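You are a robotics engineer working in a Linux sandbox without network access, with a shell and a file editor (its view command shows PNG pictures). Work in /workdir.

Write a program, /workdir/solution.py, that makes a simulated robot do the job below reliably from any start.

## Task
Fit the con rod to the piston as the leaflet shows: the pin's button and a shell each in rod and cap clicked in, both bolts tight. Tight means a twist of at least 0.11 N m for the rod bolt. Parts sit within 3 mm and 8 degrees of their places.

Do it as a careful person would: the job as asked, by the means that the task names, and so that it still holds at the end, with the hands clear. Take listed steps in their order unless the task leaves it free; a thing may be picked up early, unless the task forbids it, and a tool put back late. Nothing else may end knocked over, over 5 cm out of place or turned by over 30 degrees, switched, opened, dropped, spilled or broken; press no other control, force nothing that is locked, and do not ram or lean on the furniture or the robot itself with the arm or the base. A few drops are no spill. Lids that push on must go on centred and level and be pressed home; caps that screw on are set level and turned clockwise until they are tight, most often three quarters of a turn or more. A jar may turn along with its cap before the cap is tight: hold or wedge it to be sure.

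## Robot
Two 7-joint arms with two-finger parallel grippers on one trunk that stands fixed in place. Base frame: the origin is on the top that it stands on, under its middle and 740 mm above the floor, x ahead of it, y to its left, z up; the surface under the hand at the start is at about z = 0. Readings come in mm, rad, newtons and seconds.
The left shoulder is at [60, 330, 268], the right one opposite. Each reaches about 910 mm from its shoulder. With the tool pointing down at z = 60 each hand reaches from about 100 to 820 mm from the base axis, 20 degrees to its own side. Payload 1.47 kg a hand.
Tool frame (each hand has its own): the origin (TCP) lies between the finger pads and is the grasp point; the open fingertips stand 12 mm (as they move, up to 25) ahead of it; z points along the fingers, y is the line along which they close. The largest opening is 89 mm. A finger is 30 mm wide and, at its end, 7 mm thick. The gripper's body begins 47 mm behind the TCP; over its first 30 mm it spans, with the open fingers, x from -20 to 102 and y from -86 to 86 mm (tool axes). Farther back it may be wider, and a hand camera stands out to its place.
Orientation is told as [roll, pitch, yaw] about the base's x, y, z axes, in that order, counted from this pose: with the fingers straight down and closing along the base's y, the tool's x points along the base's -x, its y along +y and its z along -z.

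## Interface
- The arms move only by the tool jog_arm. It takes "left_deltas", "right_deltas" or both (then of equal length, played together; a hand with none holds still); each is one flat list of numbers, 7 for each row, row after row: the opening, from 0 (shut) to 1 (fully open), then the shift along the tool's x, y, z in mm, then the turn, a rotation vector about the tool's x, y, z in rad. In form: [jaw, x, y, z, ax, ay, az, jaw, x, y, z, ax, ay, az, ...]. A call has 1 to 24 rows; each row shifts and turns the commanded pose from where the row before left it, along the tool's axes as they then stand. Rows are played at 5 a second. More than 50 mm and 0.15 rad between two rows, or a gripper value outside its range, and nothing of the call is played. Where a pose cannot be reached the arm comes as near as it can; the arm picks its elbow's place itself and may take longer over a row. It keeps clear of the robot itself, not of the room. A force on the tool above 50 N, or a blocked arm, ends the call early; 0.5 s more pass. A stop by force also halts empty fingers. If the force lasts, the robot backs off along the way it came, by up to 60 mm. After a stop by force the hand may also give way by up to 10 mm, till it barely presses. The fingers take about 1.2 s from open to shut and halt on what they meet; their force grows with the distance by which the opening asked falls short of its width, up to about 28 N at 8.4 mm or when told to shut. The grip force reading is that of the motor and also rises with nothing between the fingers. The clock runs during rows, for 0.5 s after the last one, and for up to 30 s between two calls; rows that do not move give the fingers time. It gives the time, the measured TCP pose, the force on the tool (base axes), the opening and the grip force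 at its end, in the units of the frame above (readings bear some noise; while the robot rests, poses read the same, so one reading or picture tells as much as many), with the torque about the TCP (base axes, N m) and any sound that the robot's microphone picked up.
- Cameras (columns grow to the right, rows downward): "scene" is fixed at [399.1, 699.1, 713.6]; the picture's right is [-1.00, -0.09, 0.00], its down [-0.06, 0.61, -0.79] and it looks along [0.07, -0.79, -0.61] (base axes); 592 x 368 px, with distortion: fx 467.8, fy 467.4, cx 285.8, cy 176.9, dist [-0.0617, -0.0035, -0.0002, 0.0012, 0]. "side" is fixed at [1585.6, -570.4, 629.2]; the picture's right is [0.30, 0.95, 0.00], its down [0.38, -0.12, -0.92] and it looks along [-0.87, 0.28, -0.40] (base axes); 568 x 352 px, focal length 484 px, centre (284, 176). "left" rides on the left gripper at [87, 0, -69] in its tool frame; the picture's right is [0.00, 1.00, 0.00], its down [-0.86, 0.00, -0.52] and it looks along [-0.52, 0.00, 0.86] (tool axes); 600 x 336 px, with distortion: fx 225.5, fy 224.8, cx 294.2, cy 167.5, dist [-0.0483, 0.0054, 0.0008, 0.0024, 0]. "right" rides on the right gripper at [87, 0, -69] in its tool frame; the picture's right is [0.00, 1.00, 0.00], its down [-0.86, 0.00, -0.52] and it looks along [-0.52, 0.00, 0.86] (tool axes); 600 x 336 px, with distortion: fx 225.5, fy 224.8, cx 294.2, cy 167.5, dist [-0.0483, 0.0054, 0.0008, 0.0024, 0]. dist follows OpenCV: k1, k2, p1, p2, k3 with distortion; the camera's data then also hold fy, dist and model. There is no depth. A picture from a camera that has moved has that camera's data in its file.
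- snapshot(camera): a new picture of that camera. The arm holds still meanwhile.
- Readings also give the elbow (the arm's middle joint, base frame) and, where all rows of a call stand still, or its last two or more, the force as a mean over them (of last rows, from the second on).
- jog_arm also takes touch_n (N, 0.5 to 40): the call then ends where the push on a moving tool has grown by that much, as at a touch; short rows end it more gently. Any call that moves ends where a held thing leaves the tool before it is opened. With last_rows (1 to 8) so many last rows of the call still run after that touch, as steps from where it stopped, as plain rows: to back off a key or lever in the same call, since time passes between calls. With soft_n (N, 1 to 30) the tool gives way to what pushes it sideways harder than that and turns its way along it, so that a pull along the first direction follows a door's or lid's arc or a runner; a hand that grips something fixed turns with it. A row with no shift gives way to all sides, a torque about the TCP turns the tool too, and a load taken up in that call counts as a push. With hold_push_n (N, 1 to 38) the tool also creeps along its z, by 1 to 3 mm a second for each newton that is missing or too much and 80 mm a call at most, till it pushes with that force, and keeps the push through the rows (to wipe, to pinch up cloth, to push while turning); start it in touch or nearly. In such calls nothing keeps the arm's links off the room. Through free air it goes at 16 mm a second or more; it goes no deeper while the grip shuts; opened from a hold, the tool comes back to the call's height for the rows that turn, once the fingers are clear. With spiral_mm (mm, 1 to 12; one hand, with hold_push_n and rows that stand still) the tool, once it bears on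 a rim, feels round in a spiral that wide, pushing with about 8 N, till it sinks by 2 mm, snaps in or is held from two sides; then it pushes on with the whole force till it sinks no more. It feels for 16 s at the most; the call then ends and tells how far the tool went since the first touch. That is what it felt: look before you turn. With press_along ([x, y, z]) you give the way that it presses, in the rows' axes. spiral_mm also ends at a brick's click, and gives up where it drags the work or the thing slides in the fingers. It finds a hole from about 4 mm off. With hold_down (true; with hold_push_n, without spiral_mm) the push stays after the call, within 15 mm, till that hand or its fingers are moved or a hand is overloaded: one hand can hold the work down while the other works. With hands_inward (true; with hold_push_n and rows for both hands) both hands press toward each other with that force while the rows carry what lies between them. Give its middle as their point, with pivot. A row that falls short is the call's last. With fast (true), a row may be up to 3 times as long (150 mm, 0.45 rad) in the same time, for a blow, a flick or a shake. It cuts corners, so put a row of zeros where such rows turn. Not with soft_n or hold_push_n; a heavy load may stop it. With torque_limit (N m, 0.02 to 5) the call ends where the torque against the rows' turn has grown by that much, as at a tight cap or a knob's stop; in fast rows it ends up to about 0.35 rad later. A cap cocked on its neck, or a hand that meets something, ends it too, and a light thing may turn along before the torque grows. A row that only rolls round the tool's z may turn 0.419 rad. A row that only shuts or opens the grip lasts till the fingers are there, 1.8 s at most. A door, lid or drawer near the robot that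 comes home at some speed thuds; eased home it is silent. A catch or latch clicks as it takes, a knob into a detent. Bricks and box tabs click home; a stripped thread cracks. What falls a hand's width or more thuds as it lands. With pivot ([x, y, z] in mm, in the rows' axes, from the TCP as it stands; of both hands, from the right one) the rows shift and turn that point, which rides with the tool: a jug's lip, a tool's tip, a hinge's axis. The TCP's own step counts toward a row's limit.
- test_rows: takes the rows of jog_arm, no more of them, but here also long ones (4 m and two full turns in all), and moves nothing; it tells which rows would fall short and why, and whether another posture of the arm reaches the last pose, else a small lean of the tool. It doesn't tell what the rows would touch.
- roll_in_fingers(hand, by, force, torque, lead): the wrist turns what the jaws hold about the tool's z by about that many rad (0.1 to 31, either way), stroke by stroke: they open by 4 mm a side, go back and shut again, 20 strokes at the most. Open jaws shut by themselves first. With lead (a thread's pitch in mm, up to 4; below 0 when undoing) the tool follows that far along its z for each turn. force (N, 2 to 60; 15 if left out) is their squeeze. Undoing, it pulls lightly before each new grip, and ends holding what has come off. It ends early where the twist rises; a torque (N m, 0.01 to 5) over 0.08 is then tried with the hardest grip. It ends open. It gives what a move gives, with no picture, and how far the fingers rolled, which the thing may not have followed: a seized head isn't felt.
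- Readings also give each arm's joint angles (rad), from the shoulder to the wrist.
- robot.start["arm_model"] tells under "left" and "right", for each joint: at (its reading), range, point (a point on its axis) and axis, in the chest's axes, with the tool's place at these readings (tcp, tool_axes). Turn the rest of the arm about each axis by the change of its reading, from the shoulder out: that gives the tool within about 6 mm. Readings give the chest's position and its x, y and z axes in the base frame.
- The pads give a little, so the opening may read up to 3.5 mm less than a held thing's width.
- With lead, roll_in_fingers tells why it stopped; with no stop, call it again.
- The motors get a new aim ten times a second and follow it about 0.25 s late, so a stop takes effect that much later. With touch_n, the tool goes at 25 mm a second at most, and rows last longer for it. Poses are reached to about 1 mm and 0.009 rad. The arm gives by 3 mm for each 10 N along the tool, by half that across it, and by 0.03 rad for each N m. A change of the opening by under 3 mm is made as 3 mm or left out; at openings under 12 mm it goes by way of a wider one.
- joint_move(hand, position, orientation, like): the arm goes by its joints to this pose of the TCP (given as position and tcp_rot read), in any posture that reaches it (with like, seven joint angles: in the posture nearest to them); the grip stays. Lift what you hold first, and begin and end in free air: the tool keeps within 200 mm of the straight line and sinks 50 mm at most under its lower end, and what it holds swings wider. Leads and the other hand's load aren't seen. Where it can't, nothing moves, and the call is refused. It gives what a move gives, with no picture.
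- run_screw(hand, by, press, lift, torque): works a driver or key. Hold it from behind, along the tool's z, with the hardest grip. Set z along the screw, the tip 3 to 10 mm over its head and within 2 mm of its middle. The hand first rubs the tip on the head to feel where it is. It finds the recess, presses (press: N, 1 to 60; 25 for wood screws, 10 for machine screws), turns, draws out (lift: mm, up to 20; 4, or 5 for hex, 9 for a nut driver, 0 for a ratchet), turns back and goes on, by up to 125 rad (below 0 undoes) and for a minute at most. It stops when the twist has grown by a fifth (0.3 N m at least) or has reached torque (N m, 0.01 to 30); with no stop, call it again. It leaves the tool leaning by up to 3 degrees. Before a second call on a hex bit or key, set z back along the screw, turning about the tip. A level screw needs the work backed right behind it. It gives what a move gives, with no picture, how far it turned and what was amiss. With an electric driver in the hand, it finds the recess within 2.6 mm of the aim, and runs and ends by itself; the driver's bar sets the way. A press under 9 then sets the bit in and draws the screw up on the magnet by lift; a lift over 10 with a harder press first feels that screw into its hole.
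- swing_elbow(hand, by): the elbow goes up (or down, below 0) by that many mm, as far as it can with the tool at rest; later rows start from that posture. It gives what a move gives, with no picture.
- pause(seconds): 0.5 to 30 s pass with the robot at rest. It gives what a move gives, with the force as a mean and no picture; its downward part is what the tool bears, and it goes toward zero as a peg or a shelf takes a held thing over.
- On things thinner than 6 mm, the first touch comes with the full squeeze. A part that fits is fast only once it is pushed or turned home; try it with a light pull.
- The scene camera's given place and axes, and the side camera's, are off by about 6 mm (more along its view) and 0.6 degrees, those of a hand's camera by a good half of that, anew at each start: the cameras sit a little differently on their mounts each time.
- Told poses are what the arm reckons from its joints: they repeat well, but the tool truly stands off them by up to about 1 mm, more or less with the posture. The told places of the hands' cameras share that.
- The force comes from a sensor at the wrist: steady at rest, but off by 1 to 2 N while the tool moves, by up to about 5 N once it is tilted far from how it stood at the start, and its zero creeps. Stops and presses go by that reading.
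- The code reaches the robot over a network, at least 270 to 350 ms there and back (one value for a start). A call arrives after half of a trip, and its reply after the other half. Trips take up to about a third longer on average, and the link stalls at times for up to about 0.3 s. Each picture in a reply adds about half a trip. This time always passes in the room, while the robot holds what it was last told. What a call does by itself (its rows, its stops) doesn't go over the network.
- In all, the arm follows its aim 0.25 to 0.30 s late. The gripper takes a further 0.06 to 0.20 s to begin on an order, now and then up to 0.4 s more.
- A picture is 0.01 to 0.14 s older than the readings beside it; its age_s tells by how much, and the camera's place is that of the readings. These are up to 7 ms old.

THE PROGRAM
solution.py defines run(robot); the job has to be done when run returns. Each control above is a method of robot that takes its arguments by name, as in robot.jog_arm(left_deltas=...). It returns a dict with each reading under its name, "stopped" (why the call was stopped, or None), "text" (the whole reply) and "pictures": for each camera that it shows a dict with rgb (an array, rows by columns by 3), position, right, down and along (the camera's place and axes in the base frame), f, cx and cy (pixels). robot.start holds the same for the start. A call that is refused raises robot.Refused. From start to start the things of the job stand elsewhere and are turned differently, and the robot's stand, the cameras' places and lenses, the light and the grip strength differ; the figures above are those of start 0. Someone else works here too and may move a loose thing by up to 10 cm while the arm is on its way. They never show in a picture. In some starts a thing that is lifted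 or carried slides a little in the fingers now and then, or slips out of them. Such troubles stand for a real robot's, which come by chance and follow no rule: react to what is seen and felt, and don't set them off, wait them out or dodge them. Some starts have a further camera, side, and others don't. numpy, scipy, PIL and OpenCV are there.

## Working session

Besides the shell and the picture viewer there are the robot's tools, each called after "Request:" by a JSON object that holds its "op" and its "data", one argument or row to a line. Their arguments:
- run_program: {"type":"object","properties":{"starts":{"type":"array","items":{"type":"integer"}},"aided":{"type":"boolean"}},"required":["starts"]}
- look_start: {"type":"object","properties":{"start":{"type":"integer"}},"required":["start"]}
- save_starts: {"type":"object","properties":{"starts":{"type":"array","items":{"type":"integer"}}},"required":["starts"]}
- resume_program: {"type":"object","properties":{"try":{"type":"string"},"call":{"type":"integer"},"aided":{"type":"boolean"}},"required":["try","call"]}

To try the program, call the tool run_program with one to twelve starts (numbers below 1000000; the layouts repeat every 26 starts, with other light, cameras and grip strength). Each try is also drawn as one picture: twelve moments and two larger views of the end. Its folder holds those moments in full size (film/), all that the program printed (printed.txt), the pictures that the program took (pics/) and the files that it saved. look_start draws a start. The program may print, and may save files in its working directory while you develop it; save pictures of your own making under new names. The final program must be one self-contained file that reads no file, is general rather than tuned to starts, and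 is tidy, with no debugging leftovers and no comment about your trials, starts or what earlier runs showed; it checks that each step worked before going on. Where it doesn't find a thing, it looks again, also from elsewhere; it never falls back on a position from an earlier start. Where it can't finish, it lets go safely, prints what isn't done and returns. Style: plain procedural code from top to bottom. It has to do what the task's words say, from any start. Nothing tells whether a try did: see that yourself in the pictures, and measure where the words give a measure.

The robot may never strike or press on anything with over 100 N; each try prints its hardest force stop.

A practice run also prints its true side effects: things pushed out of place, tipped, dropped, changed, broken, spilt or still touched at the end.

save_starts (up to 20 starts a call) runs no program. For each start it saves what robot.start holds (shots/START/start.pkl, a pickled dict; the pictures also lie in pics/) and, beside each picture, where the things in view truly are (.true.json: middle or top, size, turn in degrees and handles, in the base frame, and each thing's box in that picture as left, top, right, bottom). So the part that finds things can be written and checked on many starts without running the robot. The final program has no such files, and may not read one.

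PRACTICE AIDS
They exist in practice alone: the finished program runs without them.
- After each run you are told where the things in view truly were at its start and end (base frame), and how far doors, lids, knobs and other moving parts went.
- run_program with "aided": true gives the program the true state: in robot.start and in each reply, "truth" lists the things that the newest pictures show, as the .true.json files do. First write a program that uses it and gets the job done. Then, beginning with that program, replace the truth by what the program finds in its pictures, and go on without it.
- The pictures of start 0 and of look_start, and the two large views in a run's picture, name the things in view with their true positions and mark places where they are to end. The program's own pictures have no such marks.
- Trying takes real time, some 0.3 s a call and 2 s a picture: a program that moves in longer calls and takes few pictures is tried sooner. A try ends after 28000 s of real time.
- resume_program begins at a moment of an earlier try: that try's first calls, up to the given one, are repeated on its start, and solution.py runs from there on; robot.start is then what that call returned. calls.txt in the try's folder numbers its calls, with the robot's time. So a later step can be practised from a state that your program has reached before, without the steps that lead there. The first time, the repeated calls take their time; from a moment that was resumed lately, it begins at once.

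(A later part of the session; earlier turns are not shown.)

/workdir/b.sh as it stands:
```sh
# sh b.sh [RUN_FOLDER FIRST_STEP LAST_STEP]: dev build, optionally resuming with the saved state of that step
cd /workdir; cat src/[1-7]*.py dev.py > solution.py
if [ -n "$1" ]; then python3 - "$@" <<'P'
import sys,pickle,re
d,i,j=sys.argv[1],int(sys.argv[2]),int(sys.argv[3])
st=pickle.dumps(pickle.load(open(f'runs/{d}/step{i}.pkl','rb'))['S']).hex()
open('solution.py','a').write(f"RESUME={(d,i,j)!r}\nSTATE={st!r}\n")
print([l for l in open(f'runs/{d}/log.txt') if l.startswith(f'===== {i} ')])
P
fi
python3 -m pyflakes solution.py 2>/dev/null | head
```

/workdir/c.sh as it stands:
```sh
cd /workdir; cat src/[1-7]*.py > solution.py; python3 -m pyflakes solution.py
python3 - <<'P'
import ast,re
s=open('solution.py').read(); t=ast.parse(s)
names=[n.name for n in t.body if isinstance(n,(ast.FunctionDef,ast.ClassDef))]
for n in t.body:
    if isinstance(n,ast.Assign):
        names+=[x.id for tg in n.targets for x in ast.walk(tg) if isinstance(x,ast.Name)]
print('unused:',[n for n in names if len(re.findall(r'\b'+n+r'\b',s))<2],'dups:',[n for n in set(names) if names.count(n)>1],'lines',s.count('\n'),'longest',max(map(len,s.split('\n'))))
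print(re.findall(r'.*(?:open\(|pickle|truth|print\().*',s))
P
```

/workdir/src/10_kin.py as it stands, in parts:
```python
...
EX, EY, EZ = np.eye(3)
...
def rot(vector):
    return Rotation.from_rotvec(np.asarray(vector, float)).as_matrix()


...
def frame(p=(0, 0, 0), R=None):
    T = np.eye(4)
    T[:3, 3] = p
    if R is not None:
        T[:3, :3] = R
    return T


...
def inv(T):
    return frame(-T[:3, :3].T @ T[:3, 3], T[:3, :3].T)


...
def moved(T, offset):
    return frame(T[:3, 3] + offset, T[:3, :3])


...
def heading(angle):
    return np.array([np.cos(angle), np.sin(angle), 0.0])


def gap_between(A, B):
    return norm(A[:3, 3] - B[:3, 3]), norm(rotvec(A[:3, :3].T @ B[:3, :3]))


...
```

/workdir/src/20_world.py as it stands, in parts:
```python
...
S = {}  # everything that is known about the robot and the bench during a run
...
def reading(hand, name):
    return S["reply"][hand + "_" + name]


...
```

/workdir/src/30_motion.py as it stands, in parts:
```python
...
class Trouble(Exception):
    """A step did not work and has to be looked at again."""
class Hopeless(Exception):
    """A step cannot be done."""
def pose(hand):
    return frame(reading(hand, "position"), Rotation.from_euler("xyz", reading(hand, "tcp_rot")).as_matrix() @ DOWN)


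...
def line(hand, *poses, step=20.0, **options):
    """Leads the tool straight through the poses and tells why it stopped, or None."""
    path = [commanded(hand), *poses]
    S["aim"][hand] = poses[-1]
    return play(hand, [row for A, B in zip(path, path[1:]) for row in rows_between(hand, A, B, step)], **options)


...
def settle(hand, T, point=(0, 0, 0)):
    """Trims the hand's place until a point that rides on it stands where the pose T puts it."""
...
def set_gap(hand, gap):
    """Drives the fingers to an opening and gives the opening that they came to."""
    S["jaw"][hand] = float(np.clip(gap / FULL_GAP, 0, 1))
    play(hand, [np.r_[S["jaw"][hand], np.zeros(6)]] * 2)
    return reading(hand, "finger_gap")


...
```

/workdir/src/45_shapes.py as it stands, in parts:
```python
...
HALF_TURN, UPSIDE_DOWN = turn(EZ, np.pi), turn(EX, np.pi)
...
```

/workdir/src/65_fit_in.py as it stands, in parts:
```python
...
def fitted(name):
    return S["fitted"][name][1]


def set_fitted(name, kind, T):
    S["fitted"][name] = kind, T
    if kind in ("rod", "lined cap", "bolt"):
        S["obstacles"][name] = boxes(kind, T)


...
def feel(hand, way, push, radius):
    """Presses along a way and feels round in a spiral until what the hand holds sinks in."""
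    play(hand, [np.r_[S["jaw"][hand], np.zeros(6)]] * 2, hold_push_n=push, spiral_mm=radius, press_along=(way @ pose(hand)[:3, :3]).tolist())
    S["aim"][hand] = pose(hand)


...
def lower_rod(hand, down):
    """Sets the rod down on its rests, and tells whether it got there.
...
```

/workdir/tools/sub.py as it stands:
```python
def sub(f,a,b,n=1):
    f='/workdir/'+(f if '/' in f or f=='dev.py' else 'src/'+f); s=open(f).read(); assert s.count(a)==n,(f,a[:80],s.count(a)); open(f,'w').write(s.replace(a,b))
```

```bash
cd /workdir; cat src/30_motion.py; tail -30 runs/077_start375/log.txt
```

```text
# ----------------------------------------------------------------------------------------------
# Moving the arms
# ----------------------------------------------------------------------------------------------
FULL_GAP = 89.0
RANDOM = np.random.default_rng(0)


class Trouble(Exception):
    """A step did not work and has to be looked at again."""


class Hopeless(Exception):
    """A step cannot be done."""


def pose(hand):
    return frame(reading(hand, "position"), Rotation.from_euler("xyz", reading(hand, "tcp_rot")).as_matrix() @ DOWN)


def force(hand):
    return np.array(reading(hand, "contact_force"))


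def call(name, **given):
    S["reply"] = getattr(S["robot"], name)(**given)
    S["heard"] += [line for line in S["reply"]["text"].splitlines() if line.startswith("heard")]
    for hand, held in list(S["held"].items()):
        if reading(hand, "finger_gap") < held["width"] - 7:
            del S["held"][hand]
            S["aim"][hand] = pose(hand)
            lose(held["kind"], apply(pose(hand) @ held["part"], MIDDLE[held["kind"]]))
            rest(1.0)
            raise Trouble(f"the {held['kind']} has left the fingers")
    return S["reply"]


def lose(kind, place):
    """Notes that a part has to be looked for around a place, lying any way."""
    S["dropped"].add(kind)
    note_place(kind, place)


def note_place(kind, place):
    """Keeps the places at which parts of a kind have been, the latest first."""
    S["places"][kind] = [place] + [old for old in S["places"].get(kind, []) if norm((old - place)[:2]) > 60]


def rest(seconds=0.5):
    call("pause", seconds=seconds)


def commanded(hand):
    """The pose that the hand was last told, or the measured one if a stop has changed that."""
    aim, now = S["aim"][hand], pose(hand)
    off, askew = gap_between(aim, now)
    return frame(aim[:3, 3] if off < 1.0 else now[:3, 3], aim[:3, :3] if askew < 0.011 else now[:3, :3])


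def rows_between(hand, A, B, step, twist=0.12):
    distance, angle = gap_between(A, B)
    count = max(1, int(np.ceil(max(distance / step, angle / twist))))
    stations = [blend(A, B, s) for s in np.linspace(0, 1, count + 1)]
    steps = [inv(a) @ b for a, b in zip(stations, stations[1:])]
    return [np.r_[S["jaw"][hand], D[:3, 3], rotvec(D[:3, :3])] for D in steps]


def play(hand, rows, **options):
    """Plays rows and tells why they stopped, or None."""
    for first in range(0, len(rows), 24):
        stopped = call("jog_arm", **{hand + "_deltas": np.ravel(rows[first:first + 24]).tolist()}, **options)["stopped"]
        if stopped:
            S["aim"][hand] = pose(hand)
            return stopped.split(";")[0]
    return None


def line(hand, *poses, step=20.0, **options):
    """Leads the tool straight through the poses and tells why it stopped, or None."""
    path = [commanded(hand), *poses]
    S["aim"][hand] = poses[-1]
    return play(hand, [row for A, B in zip(path, path[1:]) for row in rows_between(hand, A, B, step)], **options)


def glide(hand, *poses, step=20.0, **options):
    """A straight move through free air, which has to arrive."""
    stopped = line(hand, *poses, step=step, **options)
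    if not stopped and gap_between(pose(hand), poses[-1])[0] > 1.5:
        stopped = line(hand, poses[-1], step=step, **options)
    if stopped or gap_between(pose(hand), poses[-1])[0] > 4:
        S["not reached"][hand].append(poses[-1])
        raise Trouble(f"the {hand} hand did not arrive ({stopped or 'out of reach'})")


def settle(hand, T, point=(0, 0, 0)):
    """Trims the hand's place until a point that rides on it stands where the pose T puts it."""
    for _ in range(2):
        error = apply(T, point) - apply(pose(hand), point)
        if not 0.35 < norm(error) < 4:
            return
        play(hand, [np.r_[S["jaw"][hand], error @ T[:3, :3], 0, 0, 0]])


def set_gap(hand, gap):
    """Drives the fingers to an opening and gives the opening that they came to."""
    S["jaw"][hand] = float(np.clip(gap / FULL_GAP, 0, 1))
    play(hand, [np.r_[S["jaw"][hand], np.zeros(6)]] * 2)
    return reading(hand, "finger_gap")


def dense(poses, step, twist):
    found = [poses[0]]
    for A, B in zip(poses, poses[1:]):
        distance, angle = gap_between(A, B)
        count = max(1, int(np.ceil(max(distance / step, angle / twist))))
        found += [blend(A, B, s) for s in np.linspace(0, 1, count + 1)[1:]]
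    return found


def travel(q, goal):
    """A measure of the joints' way from postures to a goal."""
    return np.abs(q - goal) @ [1, 1, 1, 1, 0.7, 0.8, 0.3]


def course(hand, poses, start=None, other=None, toward=None):
    """Costs and postures at the first pose from which the arm can lead the tool through all of them, best first.

    Ways with a part in the hand count most: the way here if it has one, or the way on toward a posture.
    From a given start, the arm may use up some of its margins. Poses that it has failed to reach count against a way."""
    other = S["parked"][OTHER[hand]] if other is None else other
    first = q = postures(hand, poses[0], 72) if start is None else start[None]
    cost = np.zeros(len(q))
    for T in dense(poses, 45, 0.25):
        if not len(q):
            break
        q, arrived = follow(hand, q, T)
        room, free = arm_room(hand, q, other), joint_room(q)
        strain = (2 * np.maximum(1 - room / 40, 0) ** 2 + 2 * np.maximum(1 - room / 14, 0) ** 2 + 2 * np.maximum(1 - free / 0.45, 0) ** 2
                  + 3 * np.maximum(1.0 - q[:, 3], 0) + 3 * np.maximum(0.35 - np.abs(np.sin(q[:, 5])), 0)
                  + np.maximum(480 - links(hand, q)[1][3][:, 2], 0) / 120 + np.maximum(np.abs(q[:, [0, 2]]) - 1.6, 0).sum(axis=1))
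        good = arrived & (room > 0) & (free > 0.1) if start is None else arrived & (room > -12) & (free > 0.02)
        first, q, cost = first[good], q[good], np.maximum(cost, strain)[good]
    cost += (0.15 if hand in S["held"] else 0.04) * travel(first, joints(hand)) + (0 if toward is None else 0.15 * travel(first, toward))
    cost += max((SHOULDER[hand][1] - poses[0][1, 3]) / SHOULDER[hand][1] - 1, 0)
    cost += 1.5 * sum(any(np.all(np.less(gap_between(T, failed), (15, 0.2))) for T in poses) for failed in S["not reached"][hand])
    order = np.argsort(cost)
    return cost[order], first[order]


def joint_path(hand, goal, leeway, margin):
    """Joint vectors that lead from where the arm stands to the goal with a margin of room round it, or None.

    The tool rises by no more than the leeway above the higher end, and keeps well over the bench if that is small.
    The elbow stays high, since the robot takes another posture than the one asked if that is low."""
    other, balls = whole_arm(OTHER[hand]), tool_balls(hand)

    def rooms(q):
        Rs, ps = links(hand, q)
        poses = np.tile(np.eye(4), (len(q), 1, 1))
        poses[:, :3, :3], poses[:, :3, 3] = Rs[6], ps[6]
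        room, height = tool_room(poses, balls, other=other)
        ease = np.minimum(100 * joint_room(q), (ps[3][:, 2] - 300) / 8)
        return np.c_[arm_room(hand, q, other), ease, allowed_room(poses, balls) + 12], np.minimum(room, height - S["unknown height"]), ps[6]

    ends = np.array([joints(hand), goal])
    arm_ends, tool_ends, places = rooms(ends)
    edge = min(apply(inv(S["F"]), places)[:, 1].min() - 25, -100 - leeway / 2)

    def reach(a, b):
        """The share of the way from a to b that is free."""
        shares = np.linspace(0, 1, int(np.abs(b - a).max() / 0.035) + 2)
        q = a + shares[:, None] * (b - a)
        arm, tool, place = rooms(q)
        away = np.abs(q[:, None] - ends)[..., None]
        least = np.minimum(arm_ends + 100 * away[:, :, :4].max(axis=2), np.maximum(arm_ends, 0) + 15 * away.max(axis=2))
        bad = np.any(arm < np.minimum(least.min(axis=1) - 1, margin), axis=1)
        bad |= tool < np.minimum((tool_ends - 2 + 0.2 * cdist(place, places)).min(axis=1), 1.6 * margin)
        bad |= (place[:, 2] > places[:, 2].max() + leeway) | (apply(inv(S["F"]), place)[:, 1] < edge)
        return shares[max(bad.argmax() - 3, 0)] if bad.any() else 1.0

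    trees = [[[q]] for q in ends]
    for tree in trees:
        for _ in range(4):
            q = tree[-1][-1]
            raised, arrived = follow(hand, q[None], moved(tool_pose(hand, q), 60 * EZ))
            if arrived[0] and joint_room(raised[0]) > 0.03 and reach(q, raised[0]) == 1:
                tree.append(tree[-1] + [raised[0]])
    path = next((a + b[::-1] for a in trees[0] for b in trees[1] if reach(a[-1], b[-1]) == 1), None)
    for attempt in range(500):
        if path:
            break
        aim = ends[0] + RANDOM.uniform() * (ends[1] - ends[0]) + RANDOM.normal(size=7) * (0.5 + attempt / 200)
        aim, grown = np.clip(aim, Q_LOW + 0.25, Q_HIGH - 0.25), {}
        for side in (attempt % 2, 1 - attempt % 2):
            branch = min(trees[side], key=lambda b: norm(b[-1] - aim))
            share = reach(branch[-1], aim)
            if share == 0:
                break
            aim = branch[-1] + share * (aim - branch[-1])
            grown[side] = branch + [aim]
            trees[side].append(grown[side])
        if len(grown) == 2 and share == 1:
            path = grown[0] + grown[1][-2::-1]
    short = path and [path[0]]
    while path and len(path) > 1:
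        path = path[next(i for i in range(len(path) - 1, 0, -1) if i == 1 or reach(path[0], path[i]) == 1):]
        short.append(path[0])
    return lowered(hand, short, reach) if short and hand in S["held"] else short


def lowered(hand, path, reach):
    """A path with its middle brought down to the level of its lower end where that is free, so that a part is carried low."""
    nodes = [path[0]]
    for a, b in zip(path, path[1:]):
        nodes += list(np.linspace(a, b, int(gap_between(tool_pose(hand, a), tool_pose(hand, b))[0] / 170) + 2)[1:])
    level = min(tool_pose(hand, q)[2, 3] for q in (path[0], path[-1]))
    for i in list(range(1, len(nodes) - 1)) * 5:
        T = tool_pose(hand, nodes[i])
        q, arrived = follow(hand, nodes[i][None], moved(T, -40 * EZ))
        if T[2, 3] > level + 25 and arrived[0] and reach(nodes[i - 1], q[0]) == 1 and reach(q[0], nodes[i + 1]) == 1:
            nodes[i] = q[0]
    return nodes


def euler(T):
    R = T[:3, :3] @ DOWN
    yaw = np.arctan2(R[1, 0], R[0, 0])
    R = rot(-yaw * EZ) @ R
    return [float(a) for a in (np.arctan2(-R[1, 2], R[1, 1]), np.arctan2(-R[2, 0], R[0, 0]), yaw)]


def joint_move(hand, q):
    S["aim"][hand] = T = tool_pose(hand, q)
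    return call("joint_move", hand=hand, position=T[:3, 3].tolist(), orientation=euler(T), like=(q * MIRROR[hand]).tolist())["stopped"]


def swing(hand, a, b):
    """One straight stretch in joint space, in pieces that the robot takes as they are. An arm that is stopped backs off.

    A part is carried in short pieces, which go slowly, so that it is not thrown if it slips."""
    gentle = hand not in S["held"] or gap_between(tool_pose(hand, a), tool_pose(hand, b))[0] < 65
    if gentle and np.max(np.abs(b - a) * [1, 1, 1, 1, 1, 1, 0.5]) < 0.7:
        try:
            stopped = joint_move(hand, b)
            if stopped:
                S["bumps"] += "force" in stopped or "blocked" in stopped
                joint_move(hand, a)
                raise (Trouble if S["bumps"] < 3 else Hopeless)(f"the {hand} arm was stopped on its way")
            return norm(np.subtract(*arm_balls(hand, np.array([joints(hand), b]))[0]), axis=1).max() < 50 and np.abs(joints(hand) - b).max() < 0.6
        except S["robot"].Refused:
            if np.abs(b - a).max() < 0.12:
                return False
    return swing(hand, a, (a + b) / 2) and swing(hand, (a + b) / 2, b)


def back_out(hand):
    """Moves a hand that finds no way on by a short straight step to where it has more room."""
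    here, balls, found = pose(hand), tool_balls(hand), []
    for way in (EZ, -here[:3, 2], EX, -EX, EY, -EY):
        poses = dense([here, moved(here, 50 * way)], 10, 0.1)
        room, cost = np.minimum(*tool_room(poses, balls)), course(hand, [here, poses[-1]], joints(hand))[0]
        if len(cost) and room.min() > min(room[0] - 2, 5):
            found.append((cost[0] - min(room[-1], 60) / 20 - way[2], poses[-1]))
    if found:
        line(hand, min(found, key=lambda entry: entry[0])[1], step=5, touch_n=6)


def go(hand, choices):
    """Takes the arm through free air to the first of these postures that it finds a way to."""
    for leeway, margin in ((130, 22), (260, 22), (2000, 22), (2000, 11))[0 if hand in S["held"] else 2:]:
        for goal in choices[:12:3]:
            path = joint_path(hand, goal, leeway, margin)
            if path and all(swing(hand, a, b) for a, b in zip(path, path[1:]) if np.abs(b - a).max() > 0.004):
                return
    back_out(hand)
    raise Trouble(f"the {hand} arm found no way")


def arm_cover(hand, q):
    """Balls that cover an arm and its open gripper in a posture."""
    centres, R, p = arm_balls(hand, q[None])
    tool = np.array([(0, s * 45, -25, 50) for s in (-1, 1)] + [(0, 0, -110, 65), (90, 0, -83, 28)], float)
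    return np.concatenate([np.c_[centres[0], ARM_BALLS[:, 4]], np.c_[tool[:, :3] @ R[0].T + p[0], tool[:, 3]]])


def choose_parking():
    """For each arm a posture in which it keeps out of the other's way."""
    S["parked"] = {hand: arm_cover(hand, joints(hand))[:2] for hand in HANDS}
    S["parking"] = {}
    busy = np.array([S["F"][:2, 3], (300, 0)])
    for hand in HANDS:
        found = []
        for angle in rad(np.arange(-150, 151, 30)):
            T = frame(SHOULDER[hand] + 260 * heading(angle) + 170 * EZ, rot(angle * EZ) @ DOWN)
            if tool_room([T], gripper_balls(FULL_GAP))[0][0] > 30:
                cost, q = course(hand, [T])
                found += [(c + 4 * np.exp(-cdist(arm_cover(hand, p)[5:, :2], busy) / 250).mean(axis=0).sum(), p) for c, p in zip(cost[:8], q)]
        S["parking"][hand] = np.array([p for _, p in sorted(found, key=lambda entry: entry[0])])
    S["parked"] = {hand: arm_cover(hand, S["parking"][hand][0]) for hand in HANDS}


def park(hand):
    if np.abs(joints(hand) - S["parking"][hand][0]).max() > 0.3:
        go(hand, S["parking"][hand])


def take_up(option):
    """Brings a hand to the first pose of an option, with the other arm out of the way."""
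    hand = option["hand"]
    if OTHER[hand] not in S["held"]:
        park(OTHER[hand])
    if "straight" in option:
        glide(hand, *option["straight"], step=8, touch_n=8)
    else:
        go(hand, option["postures"])
    return hand
  # press rod 0.3 69s
===== 1 getting at the pistons bore call 103 301s
104 jog_a r r: 2 [209.7 -250.1 262.3] f [0.5 -0.2 -0.2] g 34.0  
105 joint r [344.4 -185.2 297.3] f [0.4 -0.6 0.2] g 34.0  dq 0.03
106 joint r [427.0 -114.8 408.2] f [1.2 -0.2 0.1] g 34.0  dq 0.01
107 joint r [419.1 -51.6 538.1] f [0.8 -0.7 0.3] g 34.0  dq 0.09
108 joint r [338.4 -8.8 618.3] f [1.0 -0.9 0.4] g 34.0  dq 0.03
109 joint r [239.6 0.8 613.8] f [1.3 -0.9 0.4] g 34.0  dq 0.03
110 joint r [181.1 -33.8 543.8] f [0.7 -1.0 0.1] g 34.0  dq 0.04
111 joint r [181.1 -120.1 462.7] f [0.5 -0.6 0.2] g 34.0  dq 0.03
112 joint r [209.9 -250.3 423.0] f [-0.3 0.3 -0.3] g 34.0  dq 0.05
113 joint r [209.9 -250.3 242.6] f [0.2 -0.4 0.1] g 34.0  dq 0.05
114 snapshot right
  # refresh [ 0.01 0.04 -0.26] pis: [0.1 -0.1 0.0 0.0 0.0 0.2] rod: [-0.4 0.0 193.9 -0.1 -0.1 -0.2] [-90.0 45.0] [0.67 0.67] 
115 jog_a r r: 4 [210.0 -250.1 200.1] f [0.0 -0.2 0.1] g 34.0  
116 jog_a r r: 5 touc: 5 [209.9 -250.0 182.1] f [0.2 0.2 -0.2] g 34.0  
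117 jog_a r r: 2 [209.9 -250.0 182.2] f [0.2 0.1 0.1] g 24.1  
118 jog_a r r: 5 touc: 30 [209.6 -250.1 201.1] f [0.1 0.0 -0.2] g 24.8  
119 jog_a r r: 1 touc: 30 [209.6 -250.3 200.0] f [0.2 -0.1 -0.3] g 0.0 stopped in row 1 right hand: the held thing left the tool; the commanded pose is now the measured one 
120 jog_a r r: 24 torq: 1.0 [209.7 -250.4 199.7] f [0.3 -0.2 0.0] g 0.0  
121 jog_a r r: 5 torq: 1.0 [209.6 -250.3 199.9] f [0.4 0.0 0.0] g 0.0  
122 jog_a r r: 5 [209.7 -251.1 259.8] f [-0.3 -0.1 -0.1] g 0.0  
!!! Stopped: the rod has left the fingers while it was turned. Not done: getting at the pistons bore the pin the pins button setting the piston as it stood the first dowel the second dowel the shell in the rod the shell in the cap the cap on the rod the first bolt the second bolt tightening the first bolt tightening the second bolt
123 joint r [304.2 -461.8 471.3] f [0.3 -0.3 0.0] g 0.0  dq 0.01
124 joint r [40.5 -726.8 641.7] f [0.1 0.5 -0.1] g 0.0  dq 0.00
125 joint r [66.7 -693.0 581.4] f [-0.1 0.1 0.5] g 0.0  dq 0.00
126 joint r [77.4 -657.1 526.0] f [0.1 -0.1 0.3] g 0.0  dq 0.01
127 joint r [74.1 -620.7 477.5] f [0.2 -0.2 0.1] g 0.0  dq 0.01
128 joint r [59.8 -589.8 437.8] f [0.5 -0.8 -0.1] g 0.0  dq 0.02
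===== end 323s
```

```bash
cd /workdir; cat tools/sub.py; python3 - <<'P'
exec(open('tools/sub.py').read())
a='''    for _ in range(2):
        line(hand, turning[0], step=4, touch_n=30)
    stopped = reading(hand, "finger_gap") > hold["width"] - 7 and line(hand, *turning[1:], torque_limit=1.0)
    slipped = reading(hand, "finger_gap") <= hold["width"] - 7
    if slipped and gap_between(pose(hand), down)[1] > 0.1:
        over_rests = gap_between(pose(hand), grasp)[1] < 0.1
        line(hand, moved(pose(hand), 60 * EZ), step=12)
        raise (Trouble if over_rests else Hopeless)("the rod has left the fingers while it was lifted")
    stopped = not slipped and stopped
    if stopped:
        line(hand, turning[0])
        down = grasp
    seated = slipped or lower_rod(hand, down)
    set_gap(hand, hold["open"])
    line(hand, moved(pose(hand), 60 * EZ), step=12)
    if not seated:
        raise Hopeless("the rod does not go back onto its rests")
    if stopped:
        raise Trouble(f"the rod could not be turned ({stopped})")
'''
b='''    for _ in range(2):
        line(hand, turning[0], step=4, touch_n=30)
    if pinching(hand) and line(hand, *turning[1:], torque_limit=1.0) and pinching(hand):
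        line(hand, turning[0])
    end = min((grasp, down), key=lambda T: gap_between(pose(hand), T)[1])
    seated = gap_between(pose(hand), end)[1] < 0.1 and lower_rod(hand, end)
    set_gap(hand, hold["open"])
    line(hand, moved(pose(hand), 60 * EZ), step=12)
    if not seated:
        raise Hopeless("the rod does not go back onto its rests")
    if end is grasp:
        raise Trouble("the rod could not be turned")
'''
sub('65_fit_in.py',a,b)
P
sed -n 190,215p src/65_fit_in.py
```

```text
def sub(f,a,b,n=1):
    f='/workdir/'+(f if '/' in f or f=='dev.py' else 'src/'+f); s=open(f).read(); assert s.count(a)==n,(f,a[:80],s.count(a)); open(f,'w').write(s.replace(a,b))
def turned_round():
    """Whether the piston stands the other way round than it did at first."""
    return (inv(S["F"]) @ fitted("piston"))[0, 0] < 0


def lower_rod(hand, down):
    """Sets the rod down on its rests, and tells whether it got there.

    A piston that hangs on it may land on the rim of its ring; it is then lifted again and swung a little aside."""
    for attempt in range(12):
        aim = frame(down[:3, 3], rot(0.004 * min(attempt, 4) * heading(2.4 * attempt)) @ down[:3, :3])
        line(hand, moved(aim, 18 * EZ), step=4, touch_n=30)
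        settle(hand, moved(aim, 18 * EZ))
        line(hand, moved(aim, -4 * EZ), step=2, touch_n=14)
        if pose(hand)[2, 3] > down[2, 3] + 2.5:
            feel(hand, -EZ, 8, 3)
        if pose(hand)[2, 3] < down[2, 3] + 2.5:
            return True
    return False


def turn_round():
    """Lifts the rod off its rests by its big end, turns it half round and sets it down again; the piston goes along.

    Without the pin, the small end drives the piston between its bosses, with some play that has to be made up for."""
    seat, hold = in_fixture("rod", np.eye(4)), holds((0, 0, -25.4), EY, -EZ, 11, 24, (0,), margin=5)[0]
```

```bash
cd /workdir; python3 - <<'P'
exec(open('tools/sub.py').read())
a='''    if pinching(hand) and line(hand, *turning[1:], torque_limit=1.0) and pinching(hand):
        line(hand, turning[0])
    end = min((grasp, down), key=lambda T: gap_between(pose(hand), T)[1])
    seated = gap_between(pose(hand), end)[1] < 0.1 and lower_rod(hand, end)
    set_gap(hand, hold["open"])
    line(hand, moved(pose(hand), 60 * EZ), step=12)
    if not seated:
        raise Hopeless("the rod does not go back onto its rests")
    if end is grasp:
        raise Trouble("the rod could not be turned")
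    for name in {"piston", "rod", "pin", "button"} & set(S["fitted"]):
        set_fitted(name, name, S["F"] @ HALF_TURN @ inv(S["F"]) @ fitted(name))
'''
b='''    if has_rod(hand):
        stopped = line(hand, *turning[1:], torque_limit=1.0)
        if stopped and has_rod(hand):
            line(hand, turning[0])
    end = min((grasp, down), key=lambda T: gap_between(pose(hand), T)[1])
    seated = gap_between(pose(hand), end)[1] < 0.1 and lower_rod(hand, end)
    slipped = not has_rod(hand)
    set_gap(hand, hold["open"])
    line(hand, moved(pose(hand), 60 * EZ), step=12)
    if not seated:
        raise Hopeless("the rod does not go back onto its rests")
    if end is down:
        for name in {"piston", "rod", "pin", "button"} & set(S["fitted"]):
            set_fitted(name, name, S["F"] @ HALF_TURN @ inv(S["F"]) @ fitted(name))
    if slipped or end is grasp:
        raise Trouble("the rod has left the fingers" if slipped else "the rod could not be turned")
'''
sub('65_fit_in.py',a,b)
a='''def lower_rod(hand, down):
    """Sets the rod down on its rests, and tells whether it got there.

    A piston that hangs on it may land on the rim of its ring; it is then lifted again and swung a little aside."""
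    for attempt in range(12):
        aim = frame(down[:3, 3], rot(0.004 * min(attempt, 4) * heading(2.4 * attempt)) @ down[:3, :3])
        line(hand, moved(aim, 18 * EZ), step=4, touch_n=30)
        settle(hand, moved(aim, 18 * EZ))
        line(hand, moved(aim, -4 * EZ), step=2, touch_n=14)
        if pose(hand)[2, 3] > down[2, 3] + 2.5:
            feel(hand, -EZ, 8, 3)
        if pose(hand)[2, 3] < down[2, 3] + 2.5:
            return True
    return False
'''
b='''def has_rod(hand):
    return reading(hand, "finger_gap") > 17


def lower_rod(hand, down):
    """Sets the rod down on its rests, and tells whether it got there or has slipped down onto them.

    A piston that hangs on it may land on the rim of its ring; it is then lifted again and swung a little aside."""
    for attempt in range(12):
        aim = frame(down[:3, 3], rot(0.004 * min(attempt, 4) * heading(2.4 * attempt)) @ down[:3, :3])
        line(hand, moved(aim, 18 * EZ), step=4, touch_n=30)
        settle(hand, moved(aim, 18 * EZ))
        if has_rod(hand):
            line(hand, moved(aim, -4 * EZ), step=2, touch_n=14)
        if has_rod(hand) and pose(hand)[2, 3] > down[2, 3] + 2.5:
            feel(hand, -EZ, 8, 3)
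        if not has_rod(hand) or pose(hand)[2, 3] < down[2, 3] + 2.5:
            return True
    return False
'''
sub('65_fit_in.py',a,b)
P
sh b.sh 077_start375 1 5; cat runs/077_start375/calls.txt | sed -n 100,106p
```

```text
['===== 1 getting at the pistons bore call 103 301s\n']
100 204.4 s jog_arm
101 205.7 s jog_arm
102 208.2 s jog_arm
103 210.5 s jog_arm
104 213.5 s jog_arm
105 215.2 s joint_move
106 216.8 s joint_move
```

Request:
{"op": "resume_program", "data": {
  "try": "077_start375",
  "call": 103,
  "aided": true
}}

```text
start 375: the program ran to its end; ended at 562 s after 193 calls; force stops 0; side effects: none; picture: runs/078_start375/film.png
truly, at the start (base frame, mm): con rod middle [163.0, -22.0, 12.0], turned 177.0 degrees; gudgeon pin middle [130.0, -429.0, 26.0], turned -90.0 degrees; rod cap middle [316.0, -219.0, 17.0], turned 109.0 degrees; ring dowel middle [27.0, -530.0, 8.0], turned -118.0 degrees; ring dowel middle [191.0, -606.0, 8.0], turned -100.0 degrees; pin button middle [286.0, -645.0, 10.0], turned 150.0 degrees; copper bearing shell middle [297.0, 17.0, 13.0], turned 23.0 degrees; bright bearing shell middle [219.0, 105.0, 13.0], turned -79.0 degrees; rod bolt middle [321.0, -406.0, 6.0], turned 91.0 degrees; rod bolt middle [410.0, -397.0, 6.0], turned 71.0 degrees; leaflet middle [532.0, -86.0, 133.0], turned -110.0 degrees; slipper piston middle [210.0, -250.0, 45.0], turned -90.0 degrees
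truly, at the end (base frame, mm): con rod middle [210.0, -250.0, 115.0], turned -90.0 degrees; gudgeon pin middle [210.0, -250.0, 53.0], turned 90.0 degrees; rod cap middle [316.0, -219.0, 17.0], turned 109.0 degrees; ring dowel middle [27.0, -530.0, 8.0], turned -118.0 degrees; ring dowel middle [191.0, -606.0, 8.0], turned -100.0 degrees; pin button middle [178.0, -250.0, 54.0], turned 90.0 degrees; copper bearing shell middle [297.0, 17.0, 13.0], turned 23.0 degrees; bright bearing shell middle [219.0, 105.0, 13.0], turned -79.0 degrees; rod bolt middle [321.0, -406.0, 6.0], turned 91.0 degrees; rod bolt middle [410.0, -397.0, 6.0], turned 71.0 degrees; slipper piston middle [210.0, -250.0, 45.0], turned -90.0 degrees; leaflet middle [532.0, -86.0, 133.0], turned -110.0 degrees
getting at the piston's bore: the rod has left the fingers; trying again
```

```bash
cd /workdir; grep -n "=====\|!!!\|# press\|# turn" runs/078_start375/log.txt; sed -n 12,26p runs/078_start375/log.txt | cut -c1-200; cp -r src src_bak_078; sh c.sh; python3 -c "import ast;ast.parse(open('solution.py').read())"; md5sum solution.py; cp solution.py v/clean_079.py
```

```text
1:===== 1 getting at the pistons bore call 0 0s
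22:!!! getting at the pistons bore: the rod has left the fingers; trying again
41:  # press rod 0.6 11s
69:  # turn_round  21s
70:===== 2 the pin call 62 45s
137:  # press pin 0.8 46s
138:===== 3 the pins button call 118 91s
199:  # press button 1.8 40s
200:===== 4 setting the piston as it stood call 168 131s
227:  # turn_round  32s
228:===== end 162s
11 snapshot right
  # refresh [-0.05 0.26 -0.34] pis: [0.0 -0.0 0.0 0.0 0.0 -0.1] rod: [-0.4 0.0 193.8 -0.0 -0.0 -0.1] [-90.0 45.0] [0.66 0.66] 
12 jog_a r r: 4 [209.6 -249.7 199.8] f [0.1 -0.3 -0.1] g 34.0  
13 jog_a r r: 5 touc: 5 [210.0 -249.9 181.8] f [0.1 0.2 0.0] g 34.0  
14 jog_a r r: 2 [210.1 -249.8 182.0] f [-0.1 0.1 0.0] g 24.1  
15 jog_a r r: 5 touc: 30 [209.5 -249.8 200.4] f [0.1 0.0 -0.3] g 24.8  
16 jog_a r r: 1 touc: 30 [209.9 -249.8 200.2] f [0.1 -0.1 -0.4] g 0.0 stopped in row 1 right hand: the held thing left the tool; the commanded pose is now the measured one 
17 jog_a r r: 1 touc: 30 [209.8 -249.8 200.1] f [0.2 0.0 -0.3] g 0.0  
18 jog_a r r: 2 [209.8 -249.8 200.1] f [0.2 -0.1 -0.4] g 34.0  
19 jog_a r r: 6 [210.3 -249.7 259.7] f [0.2 -0.2 -0.2] g 34.0  
!!! getting at the pistons bore: the rod has left the fingers; trying again
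20 jog_a r r: 2 [210.4 -249.6 259.6] f [0.2 -0.2 0.0] g 0.0  
21 joint r [209.4 -249.3 439.9] f [0.3 0.1 0.0] g 0.0  dq 0.05
22 joint r [186.2 -117.6 478.8] f [0.3 -0.6 -0.1] g 0.0  dq 0.03
23 joint r [188.0 -32.3 558.7] f [0.6 -1.1 -0.1] g 0.0  dq 0.01
unused: [] dups: [] lines 2444 longest 171
['            print("a view is left out:", trouble)', '            print(f"{name}: {trouble}; trying again")', '                print(f"clearing the {hand} hand: {trouble}")', '        print("The rod is fitted to the piston.")', '        print(f"Stopped: {trouble}. Not done:", ", ".join(step[0] for step in STEPS[done:]))']
e828b77c8c3479586e3f8d3674fa0365  solution.py
python3.13: No module named pyflakes
```

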